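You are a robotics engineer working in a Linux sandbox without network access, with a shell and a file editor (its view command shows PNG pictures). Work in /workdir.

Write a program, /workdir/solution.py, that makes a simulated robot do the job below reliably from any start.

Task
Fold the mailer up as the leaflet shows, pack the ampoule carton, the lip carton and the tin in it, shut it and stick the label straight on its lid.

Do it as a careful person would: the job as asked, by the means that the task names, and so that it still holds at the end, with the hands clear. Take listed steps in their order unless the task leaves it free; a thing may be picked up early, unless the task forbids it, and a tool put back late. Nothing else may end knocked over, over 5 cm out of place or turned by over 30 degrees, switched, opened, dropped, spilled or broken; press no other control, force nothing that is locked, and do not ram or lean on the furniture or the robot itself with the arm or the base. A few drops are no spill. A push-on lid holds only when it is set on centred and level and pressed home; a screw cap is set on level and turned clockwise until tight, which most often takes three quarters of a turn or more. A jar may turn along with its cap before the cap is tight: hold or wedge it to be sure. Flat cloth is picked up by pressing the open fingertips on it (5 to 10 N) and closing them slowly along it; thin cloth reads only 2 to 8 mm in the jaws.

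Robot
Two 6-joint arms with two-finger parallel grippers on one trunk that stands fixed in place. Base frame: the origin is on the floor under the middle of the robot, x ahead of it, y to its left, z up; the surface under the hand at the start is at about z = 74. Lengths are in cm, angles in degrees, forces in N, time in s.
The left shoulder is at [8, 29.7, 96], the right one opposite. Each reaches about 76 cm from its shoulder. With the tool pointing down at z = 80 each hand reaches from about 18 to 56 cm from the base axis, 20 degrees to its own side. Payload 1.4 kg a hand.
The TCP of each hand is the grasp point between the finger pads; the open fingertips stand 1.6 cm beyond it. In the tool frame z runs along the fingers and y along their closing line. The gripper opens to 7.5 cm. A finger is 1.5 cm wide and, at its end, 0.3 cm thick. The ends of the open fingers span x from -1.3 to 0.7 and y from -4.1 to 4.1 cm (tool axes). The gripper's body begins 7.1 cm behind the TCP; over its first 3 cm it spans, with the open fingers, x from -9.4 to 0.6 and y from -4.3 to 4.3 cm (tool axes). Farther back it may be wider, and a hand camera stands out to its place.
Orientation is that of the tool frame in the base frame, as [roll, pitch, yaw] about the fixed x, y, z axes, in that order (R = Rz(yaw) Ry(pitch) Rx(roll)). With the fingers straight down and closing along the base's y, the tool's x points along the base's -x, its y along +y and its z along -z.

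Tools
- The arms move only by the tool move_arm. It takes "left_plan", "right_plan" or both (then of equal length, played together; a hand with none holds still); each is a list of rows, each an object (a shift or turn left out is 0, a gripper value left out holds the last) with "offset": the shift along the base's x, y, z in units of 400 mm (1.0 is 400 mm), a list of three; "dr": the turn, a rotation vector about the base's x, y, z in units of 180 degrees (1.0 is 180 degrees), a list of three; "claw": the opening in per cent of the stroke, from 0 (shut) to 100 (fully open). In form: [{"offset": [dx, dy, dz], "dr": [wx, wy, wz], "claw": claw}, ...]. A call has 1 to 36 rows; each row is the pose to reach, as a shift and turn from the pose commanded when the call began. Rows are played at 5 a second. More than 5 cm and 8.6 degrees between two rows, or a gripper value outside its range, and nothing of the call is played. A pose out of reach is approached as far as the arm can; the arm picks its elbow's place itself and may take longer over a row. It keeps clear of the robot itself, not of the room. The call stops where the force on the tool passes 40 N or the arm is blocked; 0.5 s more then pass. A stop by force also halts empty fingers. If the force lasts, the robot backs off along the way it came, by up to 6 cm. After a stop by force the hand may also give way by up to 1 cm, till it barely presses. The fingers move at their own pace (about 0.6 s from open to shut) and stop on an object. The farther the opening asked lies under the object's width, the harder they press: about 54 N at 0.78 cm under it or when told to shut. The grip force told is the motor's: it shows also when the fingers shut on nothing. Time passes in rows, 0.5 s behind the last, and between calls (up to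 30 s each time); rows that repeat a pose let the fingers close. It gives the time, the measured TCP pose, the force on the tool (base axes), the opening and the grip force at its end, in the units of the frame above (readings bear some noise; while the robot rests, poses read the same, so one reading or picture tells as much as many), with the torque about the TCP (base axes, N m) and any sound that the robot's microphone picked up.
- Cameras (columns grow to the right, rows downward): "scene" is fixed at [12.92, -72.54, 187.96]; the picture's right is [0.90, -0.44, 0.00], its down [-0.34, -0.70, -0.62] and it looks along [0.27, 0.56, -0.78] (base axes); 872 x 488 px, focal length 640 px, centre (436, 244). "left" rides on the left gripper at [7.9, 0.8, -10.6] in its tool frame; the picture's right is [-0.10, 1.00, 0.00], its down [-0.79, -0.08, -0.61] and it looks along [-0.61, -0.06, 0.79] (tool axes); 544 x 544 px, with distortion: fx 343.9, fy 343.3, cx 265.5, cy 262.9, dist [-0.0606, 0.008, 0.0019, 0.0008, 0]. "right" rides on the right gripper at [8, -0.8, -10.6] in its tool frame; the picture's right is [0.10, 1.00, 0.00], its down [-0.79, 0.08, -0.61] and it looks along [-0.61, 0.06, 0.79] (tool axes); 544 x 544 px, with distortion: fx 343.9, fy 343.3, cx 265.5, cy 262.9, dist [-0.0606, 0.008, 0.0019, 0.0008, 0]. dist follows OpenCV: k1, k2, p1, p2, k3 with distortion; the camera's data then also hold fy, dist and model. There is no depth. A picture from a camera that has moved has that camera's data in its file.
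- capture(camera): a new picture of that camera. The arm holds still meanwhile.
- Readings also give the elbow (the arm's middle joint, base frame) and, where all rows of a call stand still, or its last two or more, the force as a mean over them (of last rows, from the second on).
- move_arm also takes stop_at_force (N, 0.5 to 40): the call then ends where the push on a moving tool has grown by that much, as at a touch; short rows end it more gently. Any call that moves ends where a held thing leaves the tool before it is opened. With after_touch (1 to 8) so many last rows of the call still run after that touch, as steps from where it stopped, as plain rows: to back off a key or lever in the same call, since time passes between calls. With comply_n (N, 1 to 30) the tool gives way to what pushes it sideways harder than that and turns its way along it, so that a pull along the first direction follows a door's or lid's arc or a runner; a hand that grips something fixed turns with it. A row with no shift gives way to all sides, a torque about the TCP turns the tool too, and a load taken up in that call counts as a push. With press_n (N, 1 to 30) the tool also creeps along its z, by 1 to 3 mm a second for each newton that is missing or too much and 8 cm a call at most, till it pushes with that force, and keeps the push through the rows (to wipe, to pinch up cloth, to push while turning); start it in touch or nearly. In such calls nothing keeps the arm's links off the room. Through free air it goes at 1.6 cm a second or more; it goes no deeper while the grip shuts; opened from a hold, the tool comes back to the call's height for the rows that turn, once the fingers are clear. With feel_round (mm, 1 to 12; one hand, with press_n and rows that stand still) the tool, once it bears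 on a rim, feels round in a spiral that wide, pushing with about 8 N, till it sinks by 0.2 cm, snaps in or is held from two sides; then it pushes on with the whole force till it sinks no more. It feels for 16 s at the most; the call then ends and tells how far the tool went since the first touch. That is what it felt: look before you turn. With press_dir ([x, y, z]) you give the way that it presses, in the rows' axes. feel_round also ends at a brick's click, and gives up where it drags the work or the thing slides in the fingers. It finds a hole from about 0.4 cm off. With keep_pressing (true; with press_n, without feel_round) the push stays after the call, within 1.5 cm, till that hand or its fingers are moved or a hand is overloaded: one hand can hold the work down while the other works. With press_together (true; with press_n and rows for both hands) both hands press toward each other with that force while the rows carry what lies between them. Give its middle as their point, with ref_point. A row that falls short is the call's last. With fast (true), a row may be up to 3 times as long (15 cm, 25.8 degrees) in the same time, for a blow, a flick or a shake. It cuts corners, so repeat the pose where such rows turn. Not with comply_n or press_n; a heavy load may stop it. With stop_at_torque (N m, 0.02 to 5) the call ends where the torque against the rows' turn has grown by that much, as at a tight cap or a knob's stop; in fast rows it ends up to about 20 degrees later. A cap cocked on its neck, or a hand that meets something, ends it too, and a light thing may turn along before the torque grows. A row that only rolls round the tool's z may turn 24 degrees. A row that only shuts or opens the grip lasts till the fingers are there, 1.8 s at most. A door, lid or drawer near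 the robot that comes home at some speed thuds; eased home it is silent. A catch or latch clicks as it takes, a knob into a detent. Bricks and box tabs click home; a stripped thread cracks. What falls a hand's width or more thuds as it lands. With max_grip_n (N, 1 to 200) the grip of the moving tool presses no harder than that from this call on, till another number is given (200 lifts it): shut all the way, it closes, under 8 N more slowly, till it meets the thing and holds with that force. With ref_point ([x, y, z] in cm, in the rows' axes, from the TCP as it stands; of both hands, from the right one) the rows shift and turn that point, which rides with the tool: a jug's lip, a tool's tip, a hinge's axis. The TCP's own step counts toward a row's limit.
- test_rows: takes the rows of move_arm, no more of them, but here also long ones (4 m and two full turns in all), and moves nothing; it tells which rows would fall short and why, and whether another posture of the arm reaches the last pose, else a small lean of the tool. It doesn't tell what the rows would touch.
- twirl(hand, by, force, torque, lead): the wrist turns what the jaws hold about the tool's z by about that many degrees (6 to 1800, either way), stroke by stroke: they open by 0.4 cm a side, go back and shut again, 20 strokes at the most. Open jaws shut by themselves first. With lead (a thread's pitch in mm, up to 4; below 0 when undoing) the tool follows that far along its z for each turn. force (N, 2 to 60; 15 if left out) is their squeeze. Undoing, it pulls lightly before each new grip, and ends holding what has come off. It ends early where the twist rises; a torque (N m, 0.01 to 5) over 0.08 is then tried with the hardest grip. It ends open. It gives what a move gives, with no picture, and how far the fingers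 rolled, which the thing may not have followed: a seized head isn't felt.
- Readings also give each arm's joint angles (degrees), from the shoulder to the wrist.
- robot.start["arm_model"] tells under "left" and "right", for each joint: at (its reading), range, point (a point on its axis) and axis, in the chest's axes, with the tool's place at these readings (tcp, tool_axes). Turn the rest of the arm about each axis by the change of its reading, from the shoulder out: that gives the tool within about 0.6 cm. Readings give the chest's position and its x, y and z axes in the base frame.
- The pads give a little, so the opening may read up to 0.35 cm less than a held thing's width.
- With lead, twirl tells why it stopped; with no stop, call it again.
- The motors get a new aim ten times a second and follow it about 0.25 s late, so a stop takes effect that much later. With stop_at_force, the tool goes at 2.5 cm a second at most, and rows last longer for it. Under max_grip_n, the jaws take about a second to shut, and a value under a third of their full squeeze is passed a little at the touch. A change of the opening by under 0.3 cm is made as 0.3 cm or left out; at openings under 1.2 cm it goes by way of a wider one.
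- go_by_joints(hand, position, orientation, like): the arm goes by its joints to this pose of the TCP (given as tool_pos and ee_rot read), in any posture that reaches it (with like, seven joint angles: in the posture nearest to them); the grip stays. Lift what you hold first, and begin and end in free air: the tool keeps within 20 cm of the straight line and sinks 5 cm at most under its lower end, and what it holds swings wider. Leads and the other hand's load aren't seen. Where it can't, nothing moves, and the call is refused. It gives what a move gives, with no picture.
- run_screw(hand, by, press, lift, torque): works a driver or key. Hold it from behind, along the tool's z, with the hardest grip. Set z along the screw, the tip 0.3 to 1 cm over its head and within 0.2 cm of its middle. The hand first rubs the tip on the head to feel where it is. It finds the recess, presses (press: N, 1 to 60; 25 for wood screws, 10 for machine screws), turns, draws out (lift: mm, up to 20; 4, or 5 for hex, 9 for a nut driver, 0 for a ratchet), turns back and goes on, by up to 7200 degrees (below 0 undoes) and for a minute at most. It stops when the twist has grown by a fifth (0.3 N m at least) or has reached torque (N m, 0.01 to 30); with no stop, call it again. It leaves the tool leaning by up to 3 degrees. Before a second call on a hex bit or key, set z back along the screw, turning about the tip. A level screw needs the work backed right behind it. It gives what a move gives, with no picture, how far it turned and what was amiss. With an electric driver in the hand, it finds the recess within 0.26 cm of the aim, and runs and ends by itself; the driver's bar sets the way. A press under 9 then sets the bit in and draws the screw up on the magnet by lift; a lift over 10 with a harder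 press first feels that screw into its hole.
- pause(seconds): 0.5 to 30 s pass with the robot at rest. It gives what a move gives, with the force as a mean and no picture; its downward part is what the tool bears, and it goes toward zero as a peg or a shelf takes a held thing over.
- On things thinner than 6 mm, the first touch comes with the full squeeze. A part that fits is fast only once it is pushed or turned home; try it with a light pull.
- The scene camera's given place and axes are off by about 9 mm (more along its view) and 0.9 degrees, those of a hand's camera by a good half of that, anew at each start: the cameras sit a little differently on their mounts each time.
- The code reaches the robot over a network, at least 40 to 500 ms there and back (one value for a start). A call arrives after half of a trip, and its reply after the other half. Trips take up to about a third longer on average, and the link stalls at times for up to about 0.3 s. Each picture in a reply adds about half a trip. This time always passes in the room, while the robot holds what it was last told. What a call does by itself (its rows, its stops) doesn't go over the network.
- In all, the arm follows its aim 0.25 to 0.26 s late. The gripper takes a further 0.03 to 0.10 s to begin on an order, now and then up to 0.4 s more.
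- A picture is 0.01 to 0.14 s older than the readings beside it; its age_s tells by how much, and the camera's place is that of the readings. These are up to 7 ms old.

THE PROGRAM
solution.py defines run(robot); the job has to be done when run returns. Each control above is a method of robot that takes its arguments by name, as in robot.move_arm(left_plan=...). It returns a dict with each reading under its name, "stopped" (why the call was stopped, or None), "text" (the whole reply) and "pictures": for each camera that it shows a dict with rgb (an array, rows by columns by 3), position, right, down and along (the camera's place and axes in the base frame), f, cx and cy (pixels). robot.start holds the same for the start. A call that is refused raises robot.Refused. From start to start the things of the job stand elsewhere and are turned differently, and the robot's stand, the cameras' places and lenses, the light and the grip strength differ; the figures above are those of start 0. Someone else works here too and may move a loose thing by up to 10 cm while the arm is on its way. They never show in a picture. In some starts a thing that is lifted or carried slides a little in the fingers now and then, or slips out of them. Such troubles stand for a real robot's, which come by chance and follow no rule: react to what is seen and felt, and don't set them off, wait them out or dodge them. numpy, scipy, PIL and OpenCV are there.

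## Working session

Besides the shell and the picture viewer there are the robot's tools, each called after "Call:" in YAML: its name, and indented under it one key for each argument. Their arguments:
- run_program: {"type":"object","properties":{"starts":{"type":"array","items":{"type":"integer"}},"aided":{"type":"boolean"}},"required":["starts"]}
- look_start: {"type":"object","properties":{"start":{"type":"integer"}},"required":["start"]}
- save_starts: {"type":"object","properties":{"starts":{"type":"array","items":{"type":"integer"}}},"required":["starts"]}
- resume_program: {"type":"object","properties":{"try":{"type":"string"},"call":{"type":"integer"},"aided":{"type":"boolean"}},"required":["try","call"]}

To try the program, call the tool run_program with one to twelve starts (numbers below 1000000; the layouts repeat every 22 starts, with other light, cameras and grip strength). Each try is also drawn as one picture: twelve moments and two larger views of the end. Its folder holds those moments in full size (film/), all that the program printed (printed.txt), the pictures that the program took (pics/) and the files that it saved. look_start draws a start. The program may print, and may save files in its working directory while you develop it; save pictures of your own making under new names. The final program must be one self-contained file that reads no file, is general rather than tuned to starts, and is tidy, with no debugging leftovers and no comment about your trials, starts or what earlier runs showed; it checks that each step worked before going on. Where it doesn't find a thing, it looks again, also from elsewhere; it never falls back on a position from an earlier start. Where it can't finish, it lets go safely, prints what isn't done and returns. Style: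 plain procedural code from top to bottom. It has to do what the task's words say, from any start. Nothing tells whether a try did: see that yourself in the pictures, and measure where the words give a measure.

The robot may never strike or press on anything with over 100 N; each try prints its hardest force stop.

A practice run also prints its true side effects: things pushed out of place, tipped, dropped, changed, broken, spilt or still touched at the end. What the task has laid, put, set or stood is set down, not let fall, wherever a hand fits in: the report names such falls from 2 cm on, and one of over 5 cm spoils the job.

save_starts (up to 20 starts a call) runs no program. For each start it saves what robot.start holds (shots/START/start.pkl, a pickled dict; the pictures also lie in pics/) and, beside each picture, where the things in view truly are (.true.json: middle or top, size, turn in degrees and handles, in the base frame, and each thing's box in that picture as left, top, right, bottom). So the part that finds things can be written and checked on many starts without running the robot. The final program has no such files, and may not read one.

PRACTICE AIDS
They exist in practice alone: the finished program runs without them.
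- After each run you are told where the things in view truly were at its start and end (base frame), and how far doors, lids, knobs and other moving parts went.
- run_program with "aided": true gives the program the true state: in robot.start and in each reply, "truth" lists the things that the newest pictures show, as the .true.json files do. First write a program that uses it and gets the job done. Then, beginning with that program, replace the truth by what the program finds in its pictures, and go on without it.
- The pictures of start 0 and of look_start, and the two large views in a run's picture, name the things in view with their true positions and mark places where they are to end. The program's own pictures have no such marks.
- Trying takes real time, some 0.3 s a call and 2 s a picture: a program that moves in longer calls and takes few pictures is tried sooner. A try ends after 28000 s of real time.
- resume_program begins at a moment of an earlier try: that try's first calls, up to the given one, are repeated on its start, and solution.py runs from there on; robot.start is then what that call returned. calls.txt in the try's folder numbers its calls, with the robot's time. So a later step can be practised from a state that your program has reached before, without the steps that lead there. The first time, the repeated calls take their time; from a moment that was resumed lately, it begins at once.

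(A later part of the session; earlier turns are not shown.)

```bash
cd /workdir && for s in 8 4; do echo "=== $s"; grep -nE "^==|pry_front|fold_front_wall|hold_down|TEXT|PRINT|choose|fw:|  drag" runs/079_start$s/log.txt | cut -c1-210 | awk '/fold_front_ear/{exit} {print}' | head -75; done
```

```text
=== 8
14:== 012_fold_front_wall t=18.4
15:  drag [  34.36    1.3  -106.75] -> [ 38.5   4.  -90. ] room [3.5 2.7 1.7 0.9 0.5]
32:  choose hold_down l {'place': (-0.5, 3.0), 'lean': 48, 'forward': 10, 'turn': (-25, 0)} cost 3.0 margin 40 q3 79 strain 18 room 1.1 (1.8s) 
35:#26 hold_down l tip -0.7 2.9 2.2 err -0.2 -0.1 -0.1 F 1 1 2 g0.0 | 38.2,3.7,-93 t0 
36:#27 hold_down l tip -0.4 2.3 -0.1 err 0.1 -0.7 -0.6 F 1 1 25 g0.0 | 38.2,3.7,-93 t0 
39:#29 pry_front_wall r tip 5.2 -11.1 1.5 err 0.0 -0.1 -0.2 F 5 -1 1 g6.02 | 38.2,3.7,-93 t0 
40:#30 pry_front_wall r tip 5.2 -11.2 0.7 err -0.0 -0.2 0.3 F 0 0 10 g5.98 | 38.2,3.7,-93 t0 
41:#31 pry_front_wall r tip 5.2 -9.4 0.9 err 0.0 0.3 0.1 F 5 -11 6 g6.05 | 38.2,3.7,-93 t0 
42:#32 pry_front_wall r tip 4.4 -9.2 1.6 err -0.0 0.1 0.1 F -5 -4 -1 g6.05 | 38.2,3.7,-93 t0 fw:5
43:   TEXT stopped in row 2 (left hand): the force on the tool passed its limit at 40 N (the readings are from after the stop); the commanded pose is now the measured one [] [2.1, -0.5, 0.2] [0.1, 1.4, -0.9]
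44:   TEXT stopped in row 4 (left hand): the force on the tool passed its limit at 40 N (the readings are from after the stop); the commanded pose is now the measured one [] [3.7, -0.5, -0.5] [-0.2, 0.6, 1.6]
45:   TEXT stopped in row 5 (left hand): the force on the tool passed its limit at 40 N (the readings are from after the stop); the commanded pose is now the measured one [] [2.5, -0.5, 0.0] [-1.1, -1.1, 1.1]
46:#35 pry_front_wall r tip 4.5 -10.2 2.0 err 0.1 -1.1 -1.8 F 1 -1 1 g4.61 | 38.4,3.3,-92 t4 bw:3
47:PRINT Trying again, as a hand was stopped on its way.
60:   fit l ok sh 0.74 st 0.01 n955 cam 0.0 0.1 M 37.4 3.9 -93 (d -0.4 0.0 0.2) fw:7/-0 lfe:2/0 rfe:-0/0
61:   fit r ok sh 0.73 st 0.01 n867 cam 0.0 0.1 M 37.4 4.0 -93 (d -0.4 0.1 0.3) fw:-1/-0 lfe:0/0 rfe:-2/0
62:   fit r ok sh 0.72 st 0.01 n793 cam 0.0 0.1 M 37.4 4.0 -93 (d -0.4 0.1 0.2) fw:1/-0 lfe:1/0 rfe:-1/0
63:   fit l ok sh 0.71 st 0.01 n736 cam 0.1 0.1 M 37.5 3.9 -93 (d -0.3 0.0 0.1) fw:-1/-0 lfe:-3/0 rfe:1/0
64:   fit l ok sh 0.74 st 0.02 n509 cam 0.0 0.2 M 37.4 4.0 -93 (d -0.4 0.1 0.3) fw:3/-0 lfe:-2/0 rfe:1/0
65:   fit r ok sh 0.82 st 0.01 n456 cam 0.1 0.2 M 37.4 3.9 -93 (d -0.4 0.0 0.1) fw:-0/-0 lfe:-2/0 rfe:-1/0
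67:== 052_fold_front_wall t=92.3
68:  drag [ 37.43   3.92 -92.88] -> [ 38.5   1.  -90. ] room [ 0.5  0.5  0.5 -0.5 -0.5]
87:#66 hold_down l tip 2.6 3.2 2.1 err -0.0 0.2 -0.2 F 0 -1 3 g0.0 | 38.5,1.5,-91 t0 
88:#67 hold_down l tip 2.9 2.5 -0.0 err 0.3 -0.5 -0.5 F 1 3 22 g0.0 | 38.4,1.5,-91 t0 
91:#69 pry_front_wall r tip 3.0 -10.9 1.7 err -0.1 0.1 0.1 F 6 -2 1 g6.05 | 38.4,1.5,-91 t0 
92:#70 pry_front_wall r tip 2.7 -10.8 0.7 err -0.4 0.1 0.3 F -2 1 11 g6.02 | 38.4,1.5,-91 t0 
93:#71 pry_front_wall r tip 2.9 -9.3 0.8 err -0.2 0.4 0.1 F 3 -10 7 g6.11 | 38.4,1.5,-91 t0 
94:#72 pry_front_wall r tip 2.0 -9.1 1.6 err -0.3 0.1 0.0 F -4 -5 0 g6.11 | 38.5,1.5,-91 t0 fw:5
95:   TEXT stopped in row 2 (left hand): the force on the tool passed its limit at 40 N (the readings are from after the stop); the commanded pose is now the measured one [] [2.5, 0.8, 0.6] [-1.2, -0.1, 0.7]
96:   TEXT stopped in row 5 (left hand): the force on the tool passed its limit at 40 N (the readings are from after the stop); the commanded pose is now the measured one [] [2.6, 0.3, -0.3] [-2.0, -2.7, 1.2]
97:   TEXT stopped in row 4 (left hand): the force on the tool passed its limit at 40 N (the readings are from after the stop); the commanded pose is now the measured one [] [3.0, 0.0, -0.2] [0.5, 0.3, 1.2]
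98:#75 pry_front_wall r tip 2.6 -10.1 2.3 err 0.3 -1.1 -1.5 F -0 0 1 g4.58 | 38.6,1.2,-90 t3 bw:2
99:PRINT Trying again, as a hand was stopped on its way.
112:   fit r ok sh 0.72 st 0.01 n887 cam 0.0 0.0 M 37.3 2.0 -90 (d -0.6 0.1 -0.3) fw:0/1 lfe:0/0 rfe:-0/1
113:   fit l ok sh 0.75 st 0.01 n883 cam 0.0 0.1 M 37.3 2.0 -90 (d -0.6 0.1 -0.4) fw:5/1 lfe:2/0 rfe:1/1
114:   fit l ok sh 0.70 st 0.01 n845 cam 0.1 0.1 M 37.4 1.9 -90 (d -0.5 0.0 -0.4) fw:1/1 lfe:-4/0 rfe:2/1
115:   fit r ok sh 0.74 st 0.01 n750 cam 0.0 0.1 M 37.4 2.0 -90 (d -0.5 0.1 -0.5) fw:2/1 lfe:0/0 rfe:-1/1
116:   fit l ok sh 0.71 st 0.02 n540 cam 0.0 0.1 M 37.4 2.0 -90 (d -0.5 0.1 -0.4) fw:5/1 lfe:-1/0 rfe:-1/1
117:   fit r ok sh 0.76 st 0.02 n522 cam 0.1 0.2 M 37.4 1.9 -91 (d -0.5 -0.0 -0.5) fw:5/1 lfe:-1/0 rfe:-1/1
119:== 092_fold_front_wall t=165.3
122:#96 hold_down l tip 2.4 2.9 2.6 err -0.2 -0.1 0.1 F -0 2 1 g0.0 | 37.9,1.9,-90 t0 
123:#97 hold_down l tip 2.7 2.5 0.3 err 0.1 -0.5 -0.3 F 1 4 24 g0.0 | 37.9,1.9,-90 t0 
126:#99 pry_front_wall r tip 3.5 -11.3 1.5 err 0.4 -0.3 -0.1 F 7 -2 2 g5.89 | 37.9,1.9,-90 t0 
127:#100 pry_front_wall r tip 3.4 -11.4 0.7 err 0.3 -0.4 0.3 F -1 2 11 g5.86 | 37.9,1.9,-90 t0 
128:#101 pry_front_wall r tip 3.5 -9.3 0.9 err 0.4 0.3 0.2 F 2 -9 8 g5.95 | 37.9,1.9,-90 t0 fw:2
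129:#102 pry_front_wall r tip 2.5 -9.1 1.5 err 0.3 0.2 -0.0 F -3 -4 1 g5.95 | 37.9,1.9,-90 t0 fw:8
130:   TEXT stopped in row 1 (left hand): the force on the tool passed its limit at 40 N (the readings are from after the stop); the commanded pose is now the measured one [] [2.3, -0.3, 0.1] [-2.1, -2.3, 1.8]
131:   TEXT stopped in row 5 (left hand): the force on the tool passed its limit at 40 N (the readings are from after the stop); the commanded pose is now the measured one [] [4.4, -0.9, 0.6] [-0.5, 0.5, 1.9]
132:#105 pry_front_wall r tip 1.0 -4.5 6.6 err -1.3 4.6 2.8 F -0 -1 -3 g4.54 | 38.3,1.7,-89 t0 
133:#106 pry_front_wall r tip 3.2 -10.5 9.8 err -0.0 0.5 0.1 F -0 -0 -3 g5.95 | 38.3,1.7,-89 t0 
135:   fit r ok sh 0.67 st 0.01 n326 cam 0.0 0.1 M 38.2 1.7 -89 (d -0.1 0.0 -0.1) fw:3/2
136:#108 pry_front_wall r tip 3.8 -10.5 1.4 err 0.2 0.6 -0.0 F 6 -4 2 g5.95 | 38.3,1.7,-89 t0 
137:#109 pry_front_wall r tip 3.4 -10.4 0.6 err -0.2 0.7 0.4 F -1 1 11 g5.92 | 38.3,1.7,-89 t0 
138:#110 pry_front_wall r tip 3.5 -9.7 0.6 err -0.1 0.1 0.0 F 1 -12 6 g6.02 | 38.3,1.7,-89 t0 
139:#111 pry_front_wall r tip 2.2 -9.2 1.6 err -0.0 0.3 -0.1 F -1 -7 4 g6.02 | 38.3,1.7,-89 t0 fw:6
140:   TEXT stopped in row 2 (left hand): the force on the tool passed its limit at 40 N (the readings are from after the stop); the commanded pose is now the measured one [] [4.1, 0.8, -0.2] [-1.2, -1.2, 1.3]
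141:#113 pry_front_wall r tip 1.1 -4.4 7.0 err -1.2 4.9 3.1 F -1 -1 -3 g4.54 | 38.8,1.6,-87 t0 fw:2
142:#114 pry_front_wall r tip 3.8 -10.1 9.6 err 0.1 1.0 0.2 F -1 0 -2 g5.95 | 38.8,1.6,-87 t0 fw:2
143:#115 cap r 38.8,1.6,-87 t0 fw:2
144:   fit r ok sh 0.71 st 0.01 n415 cam 0.0 0.0 M 38.6 1.7 -87 (d -0.2 0.1 -0.4) fw:3/2
145:#116 pry_front_wall r tip 2.6 -10.1 1.3 err 0.2 0.7 -0.0 F 6 -4 1 g5.95 | 38.8,1.6,-87 t0 fw:2
146:#117 pry_front_wall r tip 2.4 -10.1 0.5 err -0.0 0.7 0.4 F -2 1 11 g5.95 | 38.8,1.6,-87 t0 fw:2
147:#118 pry_front_wall r tip 2.5 -9.1 0.5 err 0.1 0.5 0.0 F 5 -14 6 g6.05 | 38.8,1.6,-87 t0 fw:2
148:#119 pry_front_wall r tip 2.5 -9.0 0.6 err 0.1 0.0 0.1 F -8 -9 3 g6.05 | 38.8,1.6,-87 t0 fw:2
149:   TEXT stopped in row 2 (left hand): the force on the tool passed its limit at 40 N (the readings are from after the stop); the commanded pose is now the measured one [] [2.9, -0.4, 0.2] [-1.6, -0.3, 0.8]
150:#121 pry_front_wall r tip 0.2 -2.1 5.0 err -2.2 6.7 2.0 F -0 0 -2 g4.61 | 39.1,1.6,-85 t0 
151:#122 pry_front_wall r tip 1.9 -9.8 9.2 err -0.5 1.1 -0.0 F -6 6 -0 g5.98 | 39.1,1.6,-85 t0 
153:   fit r ok sh 0.71 st 0.00 n353 cam 0.0 0.1 M 38.7 1.8 -85 (d -0.4 0.2 -0.4) fw:1/0
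154:#124 pry_front_wall r tip 2.9 -10.0 1.7 err -0.3 1.0 0.0 F 4 -3 3 g5.98 | 39.1,1.6,-85 t0 
155:#125 pry_front_wall r tip 2.9 -10.2 0.8 err -0.2 0.8 0.4 F 1 -0 10 g5.98 | 39.1,1.6,-85 t0 
156:#126 pry_front_wall r tip 3.0 -9.2 0.9 err -0.1 0.5 0.1 F 2 -12 8 g6.05 | 39.1,1.6,-85 t0 
157:#127 pry_front_wall r tip 2.2 -9.1 1.5 err -0.1 0.1 -0.1 F -0 -7 8 g6.05 | 39.1,1.6,-85 t0 fw:5
158:   TEXT stopped in row 2 (left hand): the force on the tool passed its limit at 40 N (the readings are from after the stop); the commanded pose is now the measured one [] [0.0, -1.2, -1.3] [-3.5, -2.3, 4.0]
159:   TEXT stopped in row 5 (left hand): the force on the tool passed its limit at 40 N (the readings are from after the stop); the commanded pose is now the measured one [] [3.3, 0.3, 0.1] [-0.2, -0.1, 1.1]
160:#130 pry_front_wall r tip 1.1 -3.7 7.1 err -1.2 5.2 3.2 F -1 -1 -4 g4.58 | 39.4,1.6,-84 t0 fw:3
=== 4
14:== 012_fold_front_wall t=16.7
15:  drag [ 37.87   5.51 -64.79] -> [ 38.5   0.  -90. ] room [3.5  4.5  5.5  5.29 4.5 ]
34:#26 hold_down l tip 1.6 2.8 2.2 err 0.0 -0.2 -0.3 F 2 -2 3 g0.0 | 38.1,0.6,-85 t0 
35:#27 hold_down l tip 1.9 2.7 -0.0 err 0.3 -0.3 -0.5 F 0 0 23 g0.0 | 38.1,0.6,-85 t0 
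38:#29 pry_front_wall r tip 3.1 -11.0 1.6 err 0.0 -0.0 -0.1 F 3 -1 3 g5.98 | 38.1,0.6,-85 t0 
39:#30 pry_front_wall r tip 3.1 -11.2 0.6 err -0.0 -0.3 0.2 F -2 2 10 g5.98 | 38.1,0.6,-85 t0 
40:#31 pry_front_wall r tip 3.3 -9.2 0.7 err 0.1 0.5 0.1 F 3 -10 6 g6.05 | 38.1,0.6,-85 t0 
41:#32 pry_front_wall r tip 2.4 -9.0 1.5 err 0.1 0.2 0.1 F -3 -5 2 g6.05 | 38.1,0.6,-85 t0 fw:5
42:   TEXT stopped in row 2 (left hand): the force on the tool passed its limit at 40 N (the readings are from after the stop); the commanded pose is now the measured one [] [2.9, -0.4, 0.5] [-2.1, -1.1, 1.4]
43:#34 pry_front_wall r tip 0.8 -3.5 7.0 err -1.6 5.4 3.3 F -1 -1 -4 g4.6 | 38.3,0.6,-84 t0 
44:#35 pry_front_wall r tip 3.1 -9.9 9.9 err -0.1 1.1 0.3 F -0 0 -2 g6.0 | 38.3,0.6,-84 t0 
46:   fit r ok sh 0.66 st 0.00 n424 cam 0.0 0.0 M 38.5 0.6 -85 (d 0.2 0.0 -0.7) fw:1/0
47:#37 pry_front_wall r tip 3.6 -10.2 1.6 err -0.0 0.9 0.2 F 5 -4 2 g6.0 | 38.3,0.6,-84 t0 
48:#38 pry_front_wall r tip 3.6 -10.3 0.4 err -0.1 0.8 0.3 F -1 2 8 g6.0 | 38.3,0.6,-84 t0 
49:#39 pry_front_wall r tip 3.8 -9.5 0.4 err 0.2 0.3 0.0 F 1 -12 6 g6.1 | 38.3,0.6,-84 t0 
50:#40 pry_front_wall r tip 2.4 -9.1 1.5 err 0.2 0.3 0.0 F -1 -8 5 g6.07 | 38.3,0.5,-84 t0 fw:5
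51:   TEXT stopped in row 2 (left hand): the force on the tool passed its limit at 40 N (the readings are from after the stop); the commanded pose is now the measured one [] [0.4, 0.3, 1.2] [-2.5, -0.5, 0.4]
52:   TEXT stopped in row 5 (left hand): the force on the tool passed its limit at 40 N (the readings are from after the stop); the commanded pose is now the measured one [] [1.6, 0.5, 1.4] [-1.0, -0.6, 0.9]
53:#43 pry_front_wall r tip 0.9 -3.4 7.3 err -1.4 5.7 3.6 F -1 -2 -3 g4.65 | 38.7,0.5,-83 t0 
54:#44 pry_front_wall r tip 3.7 -10.1 9.7 err -0.0 1.0 0.3 F -1 -0 -3 g6.05 | 38.7,0.5,-83 t0 
56:   fit r ok sh 0.71 st 0.00 n411 cam 0.0 0.1 M 38.8 0.5 -83 (d 0.1 -0.0 -0.1) fw:2/1
57:#46 pry_front_wall r tip 2.4 -10.1 1.5 err -0.0 0.8 0.2 F 5 -4 2 g6.05 | 38.7,0.5,-83 t0 
58:#47 pry_front_wall r tip 2.3 -10.2 0.3 err -0.1 0.7 0.2 F -1 0 9 g6.03 | 38.7,0.5,-83 t0 
59:#48 pry_front_wall r tip 2.6 -8.9 0.4 err 0.2 0.6 0.1 F 4 -16 6 g6.14 | 38.7,0.5,-83 t0 
60:#49 pry_front_wall r tip 2.6 -8.8 0.5 err 0.2 0.0 0.1 F -4 -10 3 g6.14 | 38.7,0.5,-83 t0 
61:   TEXT stopped in row 3 (left hand): the force on the tool passed its limit at 40 N (the readings are from after the stop); the commanded pose is now the measured one [] [1.3, -1.0, 0.3] [-1.6, -0.7, 1.4]
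62:#51 pry_front_wall r tip 0.4 -1.6 4.7 err -2.0 7.0 1.8 F -1 0 -2 g4.6 | 39.0,0.6,-82 t0 
63:#52 pry_front_wall r tip 2.3 -10.1 8.8 err -0.1 0.8 -0.4 F -3 3 -1 g6.03 | 39.0,0.6,-82 t0 
65:   fit r ok sh 0.70 st 0.01 n431 cam 0.0 0.0 M 38.9 0.7 -82 (d -0.1 0.1 0.4) fw:1/0
66:#54 pry_front_wall r tip 3.2 -10.3 1.3 err 0.1 0.7 -0.4 F 5 -2 1 g6.03 | 39.0,0.6,-82 t0 
67:#55 pry_front_wall r tip 3.2 -10.5 0.6 err 0.1 0.5 0.2 F -0 2 11 g6.0 | 39.0,0.6,-82 t0 
68:#56 pry_front_wall r tip 3.5 -9.1 0.8 err 0.4 0.6 0.1 F 1 -12 10 g6.07 | 39.0,0.6,-82 t0 
69:#57 pry_front_wall r tip 2.0 -9.0 1.5 err -0.2 0.0 0.0 F 1 -8 10 g6.1 | 39.0,0.6,-81 t0 
70:   TEXT stopped in row 2 (left hand): the force on the tool passed its limit at 40 N (the readings are from after the stop); the commanded pose is now the measured one [] [3.9, 0.8, 0.0] [-2.1, -0.1, 1.0]
71:   TEXT stopped in row 5 (left hand): the force on the tool passed its limit at 40 N (the readings are from after the stop); the commanded pose is now the measured one [] [1.8, -0.3, 0.4] [0.0, 0.9, 1.8]
72:#60 pry_front_wall r tip 1.2 -3.3 7.1 err -1.1 5.5 3.4 F -1 0 -2 g4.62 | 39.4,0.6,-80 t0 
73:#61 pry_front_wall r tip 3.5 -10.3 9.7 err 0.3 0.7 0.1 F 1 0 -2 g6.03 | 39.4,0.6,-80 t0 
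75:   fit r ok sh 0.65 st 0.00 n422 cam 0.0 0.0 M 39.5 0.7 -80 (d 0.1 0.1 -0.3) fw:1/0
76:#63 pry_front_wall r tip 2.7 -10.3 1.2 err 0.3 0.5 -0.1 F 4 -3 1 g6.03 | 39.4,0.6,-80 t0 
77:#64 pry_front_wall r tip 2.4 -10.2 0.3 err -0.0 0.6 0.2 F -1 2 10 g6.0 | 39.4,0.6,-80 t0 
78:#65 pry_front_wall r tip 2.7 -8.9 0.3 err 0.3 0.6 0.1 F 3 -14 9 g6.12 | 39.4,0.6,-80 t0 
79:#66 pry_front_wall r tip 2.8 -8.8 0.4 err 0.4 0.1 0.1 F -3 -9 3 g6.12 | 39.4,0.6,-80 t0 
80:   TEXT stopped in row 3 (left hand): the force on the tool passed its limit at 40 N (the readings are from after the stop); the commanded pose is now the measured one [] [2.9, -0.9, 0.7] [-1.3, 0.9, 1.2]
81:#68 pry_front_wall r tip 0.6 -1.2 4.7 err -1.8 7.5 1.9 F 0 -1 -3 g4.6 | 39.7,0.7,-79 t0 
82:#69 pry_front_wall r tip 2.4 -9.9 8.9 err -0.1 0.9 -0.3 F -3 4 -1 g5.98 | 39.7,0.7,-79 t0 
84:   fit r ok sh 0.74 st 0.00 n369 cam 0.0 0.0 M 39.6 0.8 -79 (d -0.1 0.1 -0.2) fw:1/0
85:PRINT Trying again, as the front wall did not come off the table.
98:   fit r ok sh 0.68 st 0.01 n930 cam 0.0 0.1 M 39.5 0.6 -79 (d -0.2 -0.2 -0.2) fw:-0/0 lfe:1/1 rfe:-1/0
99:   fit l ok sh 0.70 st 0.01 n911 cam 0.1 0.2 M 39.4 0.4 -79 (d -0.3 -0.4 -0.2) fw:-0/0 lfe:1/1 rfe:1/0
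100:   fit l ok sh 0.68 st 0.01 n910 cam 0.0 0.1 M 39.5 0.5 -79 (d -0.2 -0.3 -0.4) fw:-1/0 lfe:-2/1 rfe:-0/0
101:   fit r ok sh 0.75 st 0.01 n812 cam 0.1 0.2 M 39.5 0.6 -79 (d -0.2 -0.2 -0.3) fw:3/0 lfe:1/1 rfe:4/0
102:   fit l ok sh 0.70 st 0.01 n505 cam 0.0 0.1 M 39.5 0.7 -79 (d -0.2 -0.1 -0.1) fw:1/0 lfe:-1/1 rfe:4/0
103:   fit r ok sh 0.80 st 0.02 n391 cam 0.1 0.2 M 39.4 0.5 -79 (d -0.3 -0.3 -0.3) fw:2/0 lfe:-1/1 rfe:-1/0
105:== 087_fold_front_wall t=147.9
106:  drag [ 39.44   0.48 -79.32] -> [ 38.5   0.  -90. ] room [4.5  3.89 3.7  3.7  4.5 ]
125:#101 hold_down l tip 2.7 3.0 2.0 err 0.1 0.0 -0.4 F 0 -1 2 g0.0 | 38.5,-0.3,-87 t0 
126:#102 hold_down l tip 2.9 3.0 0.0 err 0.3 -0.0 -0.5 F 1 2 24 g0.0 | 38.5,-0.3,-87 t0 
129:#104 pry_front_wall r tip 3.2 -11.0 1.5 err 0.0 0.0 -0.1 F 6 -3 3 g6.0 | 38.5,-0.3,-87 t0 
130:#105 pry_front_wall r tip 2.8 -10.9 0.6 err -0.3 0.0 0.2 F -1 1 10 g5.98 | 38.5,-0.3,-87 t0 
131:#106 pry_front_wall r tip 3.0 -9.1 0.8 err -0.1 0.5 0.2 F 0 -8 7 g6.05 | 38.5,-0.3,-87 t0 
132:#107 pry_front_wall r tip 2.2 -9.0 1.5 err -0.1 0.2 0.1 F -5 -4 0 g6.05 | 38.5,-0.3,-87 t0 fw:5
133:   TEXT stopped in row 2 (left hand): the force on the tool passed its limit at 40 N (the readings are from after the stop); the commanded pose is now the measured one [] [3.4, -0.8, 0.9] [0.8, 1.7, -1.9]
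134:#109 pry_front_wall r tip 1.0 -3.8 6.8 err -1.3 5.1 3.1 F -1 -0 -5 g4.6 | 38.8,-0.3,-86 t0 
135:#110 pry_front_wall r tip 3.3 -10.2 10.0 err 0.1 0.8 0.3 F 0 -1 -3 g5.98 | 38.8,-0.3,-86 t0 
137:   fit r ok sh 0.64 st 0.01 n432 cam 0.0 0.0 M 38.9 -0.4 -87 (d 0.1 -0.1 -0.7) fw:1/0
138:#112 pry_front_wall r tip 3.8 -10.4 1.5 err 0.2 0.7 0.1 F 6 -5 2 g5.98 | 38.8,-0.3,-86 t0 
139:#113 pry_front_wall r tip 3.6 -10.4 0.5 err 0.0 0.7 0.3 F -2 1 9 g5.98 | 38.8,-0.3,-86 t0 
140:#114 pry_front_wall r tip 3.9 -9.5 0.5 err 0.3 0.3 0.0 F 2 -11 6 g6.05 | 38.8,-0.3,-86 t0 
141:#115 pry_front_wall r tip 2.5 -9.0 1.5 err 0.2 0.3 0.0 F -1 -10 1 g6.05 | 38.8,-0.3,-86 t0 fw:5
142:   TEXT stopped in row 1 (left hand): the force on the tool passed its limit at 40 N (the readings are from after the stop); the commanded pose is now the measured one [] [2.8, -0.3, 1.2] [-1.5, -0.8, -0.6]
143:   TEXT stopped in row 5 (left hand): the force on the tool passed its limit at 40 N (the readings are from after the stop); the commanded pose is now the measured one [] [3.2, -0.7, 0.5] [-1.8, -1.2, 2.5]
144:#118 pry_front_wall r tip 1.0 -3.6 7.1 err -1.4 5.5 3.3 F 0 -0 -3 g4.6 | 39.2,-0.4,-85 t0 
145:#119 pry_front_wall r tip 3.8 -10.2 9.6 err 0.1 0.9 0.2 F 1 -2 -3 g6.05 | 39.2,-0.4,-85 t0 
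147:   fit r ok sh 0.77 st 0.00 n368 cam 0.0 0.1 M 39.3 -0.5 -85 (d 0.1 -0.1 -0.2) fw:1/0
148:#121 pry_front_wall r tip 2.6 -10.1 1.2 err 0.2 0.8 -0.1 F 6 -3 2 g6.05 | 39.2,-0.4,-85 t0 
```

```bash
cd /workdir && for s in 1 2 5 6 25 9 16 12 18 10; do echo "=== $s"; grep -E "^==|pry_front|hold_down|TEXT|PRINT|choose hold" runs/079_start$s/log.txt | cut -c1-150 | awk '/fold_front_ear/{exit} {print}' | grep -vE "^==" | head -14 | sed 's/the force on the tool passed its limit.*//; s/pry_front_wall/pry/' | awk 'NR>1' | head -11; done; ls runs/079_start8 runs/079_start8/film
```

```text
=== 1
#35 hold_down l tip 10.1 2.4 -0.1 err 0.3 -0.6 -0.6 F -1 4 21 g0.0 | 38.1,-6.9,-89 t0 
#37 pry r tip -4.1 -11.1 1.6 err -0.0 -0.1 -0.0 F 5 -2 1 g6.0 | 38.1,-6.9,-89 t0 
#38 pry r tip -4.2 -11.2 0.6 err -0.2 -0.2 0.2 F -1 1 11 g5.98 | 38.1,-6.9,-89 t0 
#39 pry r tip -4.0 -9.3 0.8 err 0.1 0.3 0.1 F 3 -9 7 g6.06 | 38.1,-6.9,-89 t0 
#40 pry r tip -4.6 -9.0 1.5 err 0.3 0.3 0.1 F -3 -3 -1 g6.06 | 38.3,-7.0,-88 t0 fw:5
#41 pry r tip -4.2 -9.0 3.3 err 0.7 0.1 -0.4 F 1 -5 -9 g4.6 | 38.7,-7.1,-86 t3 fw:19 lbe:3 llW:2 low:3
#42 pry r tip -4.5 -5.3 6.9 err 0.3 0.8 0.3 F 2 -5 -1 g3.16 | 38.9,-7.2,-85 t2 fw:73 lbe:2 llW:2 low:2
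#43 pry r tip -4.2 -11.0 9.9 err -0.1 0.0 0.3 F 1 -1 -2 g5.96 | 38.9,-7.2,-85 t0 fw:34
=== 2
#71 hold_down l tip 9.1 2.3 -0.2 err 0.3 -0.7 -0.6 F -0 4 23 g0.0 | 39.5,-7.0,-87 t0 
#73 pry r tip -3.9 -11.1 1.6 err 0.2 -0.2 -0.0 F 5 -3 2 g6.03 | 39.5,-7.0,-87 t0 
#74 pry r tip -4.4 -11.0 0.6 err -0.3 -0.0 0.2 F -1 2 11 g5.99 | 39.5,-7.0,-87 t0 
#75 pry r tip -4.3 -9.2 0.8 err -0.2 0.5 0.1 F 1 -10 6 g6.08 | 39.5,-7.0,-87 t0 
#76 pry r tip -5.0 -8.9 1.5 err -0.1 0.2 0.1 F -6 -3 -2 g6.08 | 39.7,-7.1,-87 t0 fw:5
#77 pry r tip -4.6 -8.9 3.4 err 0.3 0.0 -0.3 F 0 -7 -6 g4.68 | 40.0,-7.1,-85 t0 fw:23
#78 pry r tip -4.6 -4.9 6.9 err 0.2 1.0 0.3 F 3 -6 -1 g3.13 | 40.1,-7.2,-84 t0 fw:78
#79 pry r tip -4.1 -10.9 9.7 err -0.1 0.0 0.1 F -1 1 -3 g6.01 | 40.1,-7.2,-84 t0 fw:38
=== 5
#35 hold_down l tip 9.1 1.9 -0.1 err 0.3 -1.1 -0.6 F 0 -0 25 g0.0 | 41.7,-4.9,-86 t0 
#37 pry r tip -4.1 -11.0 1.6 err 0.0 -0.0 -0.1 F 7 -5 1 g6.01 | 41.7,-4.9,-86 t0 
#38 pry r tip -4.2 -11.2 0.5 err -0.1 -0.2 0.1 F -1 1 11 g5.98 | 41.7,-4.9,-86 t0 
#39 pry r tip -3.8 -9.3 0.8 err 0.3 0.4 0.2 F -1 -8 6 g6.04 | 41.7,-4.9,-86 t0 
#40 pry r tip -4.6 -9.0 1.4 err 0.3 0.2 0.1 F -2 -4 4 g6.04 | 41.8,-4.9,-85 t0 fw:5
#41 pry r tip -4.4 -9.1 3.1 err 0.5 -0.1 -0.5 F 2 -8 -7 g4.65 | 41.9,-4.9,-85 t0 fw:20
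#42 pry r tip -4.4 -5.1 6.9 err 0.4 0.9 0.3 F 6 -8 -1 g3.19 | 42.1,-5.0,-84 t0 fw:77
#43 pry r tip -4.0 -10.9 9.7 err 0.1 0.1 0.1 F -1 0 -4 g5.98 | 42.1,-5.0,-84 t0 fw:36
=== 6
#36 hold_down l tip 9.3 2.3 -0.1 err 0.5 -0.7 -0.5 F 3 -1 25 g0.0 | 39.5,-10.7,-82 t0 
#38 pry r tip -4.0 -11.1 1.4 err 0.0 -0.1 -0.2 F 4 -3 0 g6.11 | 39.5,-10.7,-82 t0 
#39 pry r tip -4.3 -11.3 -0.1 err -0.2 -0.3 -0.5 F -2 2 6 g6.11 | 39.5,-10.7,-82 t0 fw:-3
#40 pry r tip -4.5 -9.4 -0.1 err -0.4 0.3 -0.0 F 2 -13 8 g6.04 | 39.5,-10.7,-82 t0 
#41 pry r tip -4.7 -8.8 0.7 err 0.3 0.6 -0.0 F -0 -3 -3 g5.95 | 40.1,-10.8,-79 t0 fw:4
#42 pry r tip -4.6 -8.7 2.9 err 0.3 0.4 -0.0 F 0 -6 -8 g4.62 | 40.2,-10.9,-79 t0 fw:24
#43 pry r tip -4.7 -5.2 6.4 err 0.2 0.9 0.4 F 3 -9 -1 g3.19 | 40.3,-10.9,-78 t0 fw:75
#44 pry r tip -4.2 -10.9 9.8 err -0.2 0.1 0.2 F 0 -0 -2 g5.95 | 40.3,-10.9,-78 t0 fw:35
=== 25
#77 hold_down l tip 8.9 2.2 -0.1 err 0.4 -0.8 -0.6 F 2 -2 24 g0.0 | 38.8,-4.6,-90 t0 
#79 pry r tip -2.8 -11.1 1.6 err 0.0 -0.1 -0.0 F 6 -3 1 g6.05 | 38.8,-4.6,-90 t0 
#80 pry r tip -2.8 -11.1 0.7 err -0.1 -0.2 0.2 F -0 1 11 g6.03 | 38.8,-4.6,-90 t0 
#81 pry r tip -2.8 -9.2 0.8 err -0.0 0.4 0.1 F 4 -11 6 g6.09 | 38.8,-4.6,-90 t0 
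#82 pry r tip -3.6 -8.9 1.4 err 0.1 0.3 -0.0 F -2 -4 -2 g6.09 | 38.9,-4.7,-89 t0 fw:5
#83 pry r tip -2.9 -8.8 3.3 err 0.6 0.2 -0.4 F 1 -7 -6 g4.64 | 39.4,-4.9,-87 t0 fw:23
#84 pry r tip -3.2 -5.0 7.1 err 0.3 1.0 0.4 F 4 -8 -2 g3.25 | 39.5,-4.9,-86 t0 fw:76
#85 pry r tip -2.9 -10.8 9.8 err -0.2 0.1 0.1 F 0 1 -3 g6.03 | 39.5,-4.9,-86 t0 fw:36
=== 9
#47 hold_down l tip 8.8 2.7 0.1 err 0.3 -0.3 -0.5 F 1 5 23 g0.0 | 37.2,-4.1,-92 t0 
#49 pry r tip -2.5 -11.2 1.5 err 0.2 -0.2 -0.2 F 7 -3 1 g5.99 | 37.2,-4.1,-92 t0 
#50 pry r tip -3.0 -11.0 0.8 err -0.2 -0.0 0.3 F -3 2 12 g5.99 | 37.2,-4.1,-92 t0 
#51 pry r tip -3.2 -9.3 0.8 err -0.4 0.3 0.1 F 3 -10 5 g6.07 | 37.2,-4.1,-92 t0 
#52 pry r tip -3.3 -8.7 1.4 err 0.3 0.6 -0.1 F -3 -2 -2 g6.07 | 37.8,-4.3,-88 t0 fw:5
#53 pry r tip -2.9 -8.7 3.4 err 0.7 0.3 -0.4 F 3 -6 -7 g4.62 | 38.1,-4.4,-87 t0 fw:24
#54 pry r tip -3.1 -5.1 7.1 err 0.4 1.0 0.4 F 5 -9 -3 g3.18 | 38.1,-4.5,-86 t0 fw:75
#55 pry r tip -2.8 -11.0 9.7 err -0.1 -0.1 0.0 F 0 -1 -3 g5.96 | 38.1,-4.5,-86 t0 fw:35
=== 16
#57 hold_down l tip 7.8 2.4 -0.3 err 0.4 -0.6 -0.8 F -0 3 22 g0.0 | 38.6,-0.9,-94 t0 
#59 pry r tip -1.6 -11.1 1.5 err 0.1 -0.1 -0.1 F 8 -4 1 g6.0 | 38.6,-0.9,-94 t0 
#60 pry r tip -1.8 -11.1 0.5 err -0.1 -0.2 0.0 F 2 -0 9 g5.98 | 38.6,-0.9,-94 t0 
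#61 pry r tip -1.5 -9.4 0.7 err 0.2 0.3 0.2 F 3 -10 6 g6.07 | 38.6,-0.9,-94 t0 
#62 pry r tip -2.5 -9.2 1.4 err 0.1 0.2 0.2 F -4 -4 2 g6.05 | 38.6,-0.9,-94 t0 fw:5
#63 pry r tip -2.3 -9.2 3.1 err 0.2 -0.1 -0.4 F 0 -6 -5 g4.66 | 38.8,-1.0,-93 t0 fw:20
#64 pry r tip -2.4 -5.2 7.0 err 0.0 0.9 0.5 F 3 -3 -5 g3.22 | 38.9,-1.0,-93 t0 fw:77
#65 pry r tip -1.8 -11.1 9.8 err -0.2 -0.1 0.2 F 1 0 -2 g5.95 | 38.9,-1.0,-93 t0 fw:37
=== 12
#37 hold_down l tip 7.8 2.1 -0.3 err 0.4 -0.9 -0.8 F 1 1 24 g0.0 | 41.8,-3.8,-86 t0 
#39 pry r tip -1.5 -11.2 1.5 err 0.1 -0.2 -0.2 F 5 -4 1 g6.02 | 41.8,-3.8,-86 t0 
#40 pry r tip -1.8 -11.3 0.0 err -0.1 -0.3 -0.4 F -2 2 7 g6.02 | 41.8,-3.8,-86 t0 
#41 pry r tip -1.6 -9.4 -0.1 err 0.0 0.2 -0.1 F 4 -13 6 g6.11 | 41.8,-3.8,-86 t0 
#42 pry r tip -2.3 -8.8 0.6 err 0.3 0.6 -0.2 F -3 -2 -2 g6.07 | 42.1,-3.9,-85 t0 fw:3
#43 pry r tip -2.0 -8.7 2.7 err 0.5 0.5 -0.3 F 1 -5 -6 g4.63 | 42.3,-3.9,-84 t0 fw:23
#44 pry r tip -2.1 -5.2 6.4 err 0.4 1.0 0.4 F 6 -9 0 g3.2 | 42.4,-4.0,-84 t0 fw:74
#45 pry r tip -1.6 -11.0 9.7 err 0.1 -0.0 0.0 F -1 -1 -4 g5.98 | 42.4,-4.0,-84 t0 fw:35
=== 18
#27 hold_down l tip 3.0 2.5 0.2 err 0.4 -0.5 -0.3 F -0 3 24 g0.0 | 38.2,-0.2,-85 t0 
#29 pry r tip 3.3 -11.1 1.5 err 0.2 -0.1 -0.1 F 5 -5 2 g5.99 | 38.2,-0.2,-85 t0 
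#30 pry r tip 3.2 -11.2 0.6 err 0.0 -0.3 0.2 F -2 2 10 g5.97 | 38.2,-0.2,-85 t0 
#31 pry r tip 3.3 -9.4 0.7 err 0.1 0.3 0.1 F 2 -9 9 g6.02 | 38.2,-0.2,-85 t0 
#32 pry r tip 2.4 -9.2 1.4 err 0.1 0.2 -0.0 F -3 -4 -1 g6.02 | 38.2,-0.2,-85 t0 fw:5
   TEXT stopped in row 2 (left hand): 
#34 pry r tip 0.8 -3.7 7.0 err -1.5 5.4 3.4 F -2 -1 -4 g4.6 | 38.3,-0.3,-85 t0 
#35 pry r tip 3.1 -10.1 9.8 err -0.1 0.9 0.2 F 0 -1 -3 g6.0 | 38.3,-0.3,-85 t0 
#37 pry r tip 3.6 -10.4 1.5 err 0.0 0.7 0.1 F 3 -3 1 g6.0 | 38.3,-0.3,-85 t0 
#38 pry r tip 3.4 -10.4 0.5 err -0.2 0.7 0.3 F 0 1 9 g5.99 | 38.3,-0.3,-85 t0 
#39 pry r tip 3.6 -9.7 0.5 err 0.0 0.1 -0.0 F 2 -12 6 g6.08 | 38.3,-0.3,-85 t0 
=== 10
#67 hold_down l tip 0.8 2.5 0.1 err 0.3 -0.5 -0.5 F 0 1 24 g0.0 | 38.9,6.1,-88 t0 
#69 pry r tip 5.3 -11.1 1.6 err 0.1 -0.2 -0.0 F 7 -4 1 g5.96 | 38.9,6.1,-88 t0 
#70 pry r tip 5.3 -11.2 0.7 err 0.0 -0.3 0.3 F -1 1 10 g5.96 | 38.9,6.1,-88 t0 
#71 pry r tip 5.3 -9.3 0.8 err 0.1 0.3 0.1 F 2 -11 6 g6.04 | 38.9,6.1,-88 t0 
#72 pry r tip 4.3 -9.1 1.4 err -0.1 0.3 -0.1 F -4 -3 -3 g6.04 | 38.9,6.1,-87 t0 fw:5
   TEXT stopped in row 2 (left hand): 
#74 pry r tip 3.0 -3.8 7.0 err -1.4 5.2 3.3 F -0 -0 -2 g4.64 | 39.1,6.1,-87 t0 
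#75 pry r tip 5.1 -10.1 10.0 err -0.2 0.9 0.4 F 3 -3 -2 g6.04 | 39.1,6.1,-87 t0 
#77 pry r tip 5.8 -10.4 1.5 err 0.1 0.7 0.1 F 6 -4 1 g6.04 | 39.1,6.1,-87 t0 
#78 pry r tip 5.7 -10.5 0.6 err -0.0 0.6 0.4 F -3 4 10 g6.04 | 39.1,6.1,-87 t0 
#79 pry r tip 5.6 -9.6 0.6 err -0.1 0.2 -0.0 F 3 -13 5 g6.12 | 39.1,6.1,-87 t0 
runs/079_start8:
calls.txt
cp_012_fold_front_wall.pkl
cp_052_fold_front_wall.pkl
cp_092_fold_front_wall.pkl
cp_159_fold_front_wall.pkl
film
film.png
log.txt
looks.pkl
pics
printed.txt
solution.py

runs/079_start8/film:
00_0s.png
01_31s.png
02_49s.png
03_72s.png
04_92s.png
05_121s.png
06_145s.png
07_184s.png
08_218s.png
09_270s.png
10_323s.png
11_398s.png
```

```bash
cd /workdir && cat runs/079_start8/printed.txt | head -30; sed -n 28,40p runs/079_start8/calls.txt | cut -c1-250
```

```text
Trying again, as a hand was stopped on its way.
Trying again, as a hand was stopped on its way.
Trying again, as the front wall did not come off the table.
Stopped, as the front wall did not come off the table. Not done: folding the mailer, packing, shutting the lid, sticking the label on.
28 51.5 s capture
29 53.8 s move_arm
30 55.3 s move_arm
31 57.1 s move_arm
32 59.5 s move_arm
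33 60.4 s move_arm
34 61.8 s move_arm
35 63.3 s move_arm
36 64.9 s move_arm
37 67.0 s move_arm
38 69.0 s move_arm
39 72.2 s move_arm
40 73.2 s move_arm
```

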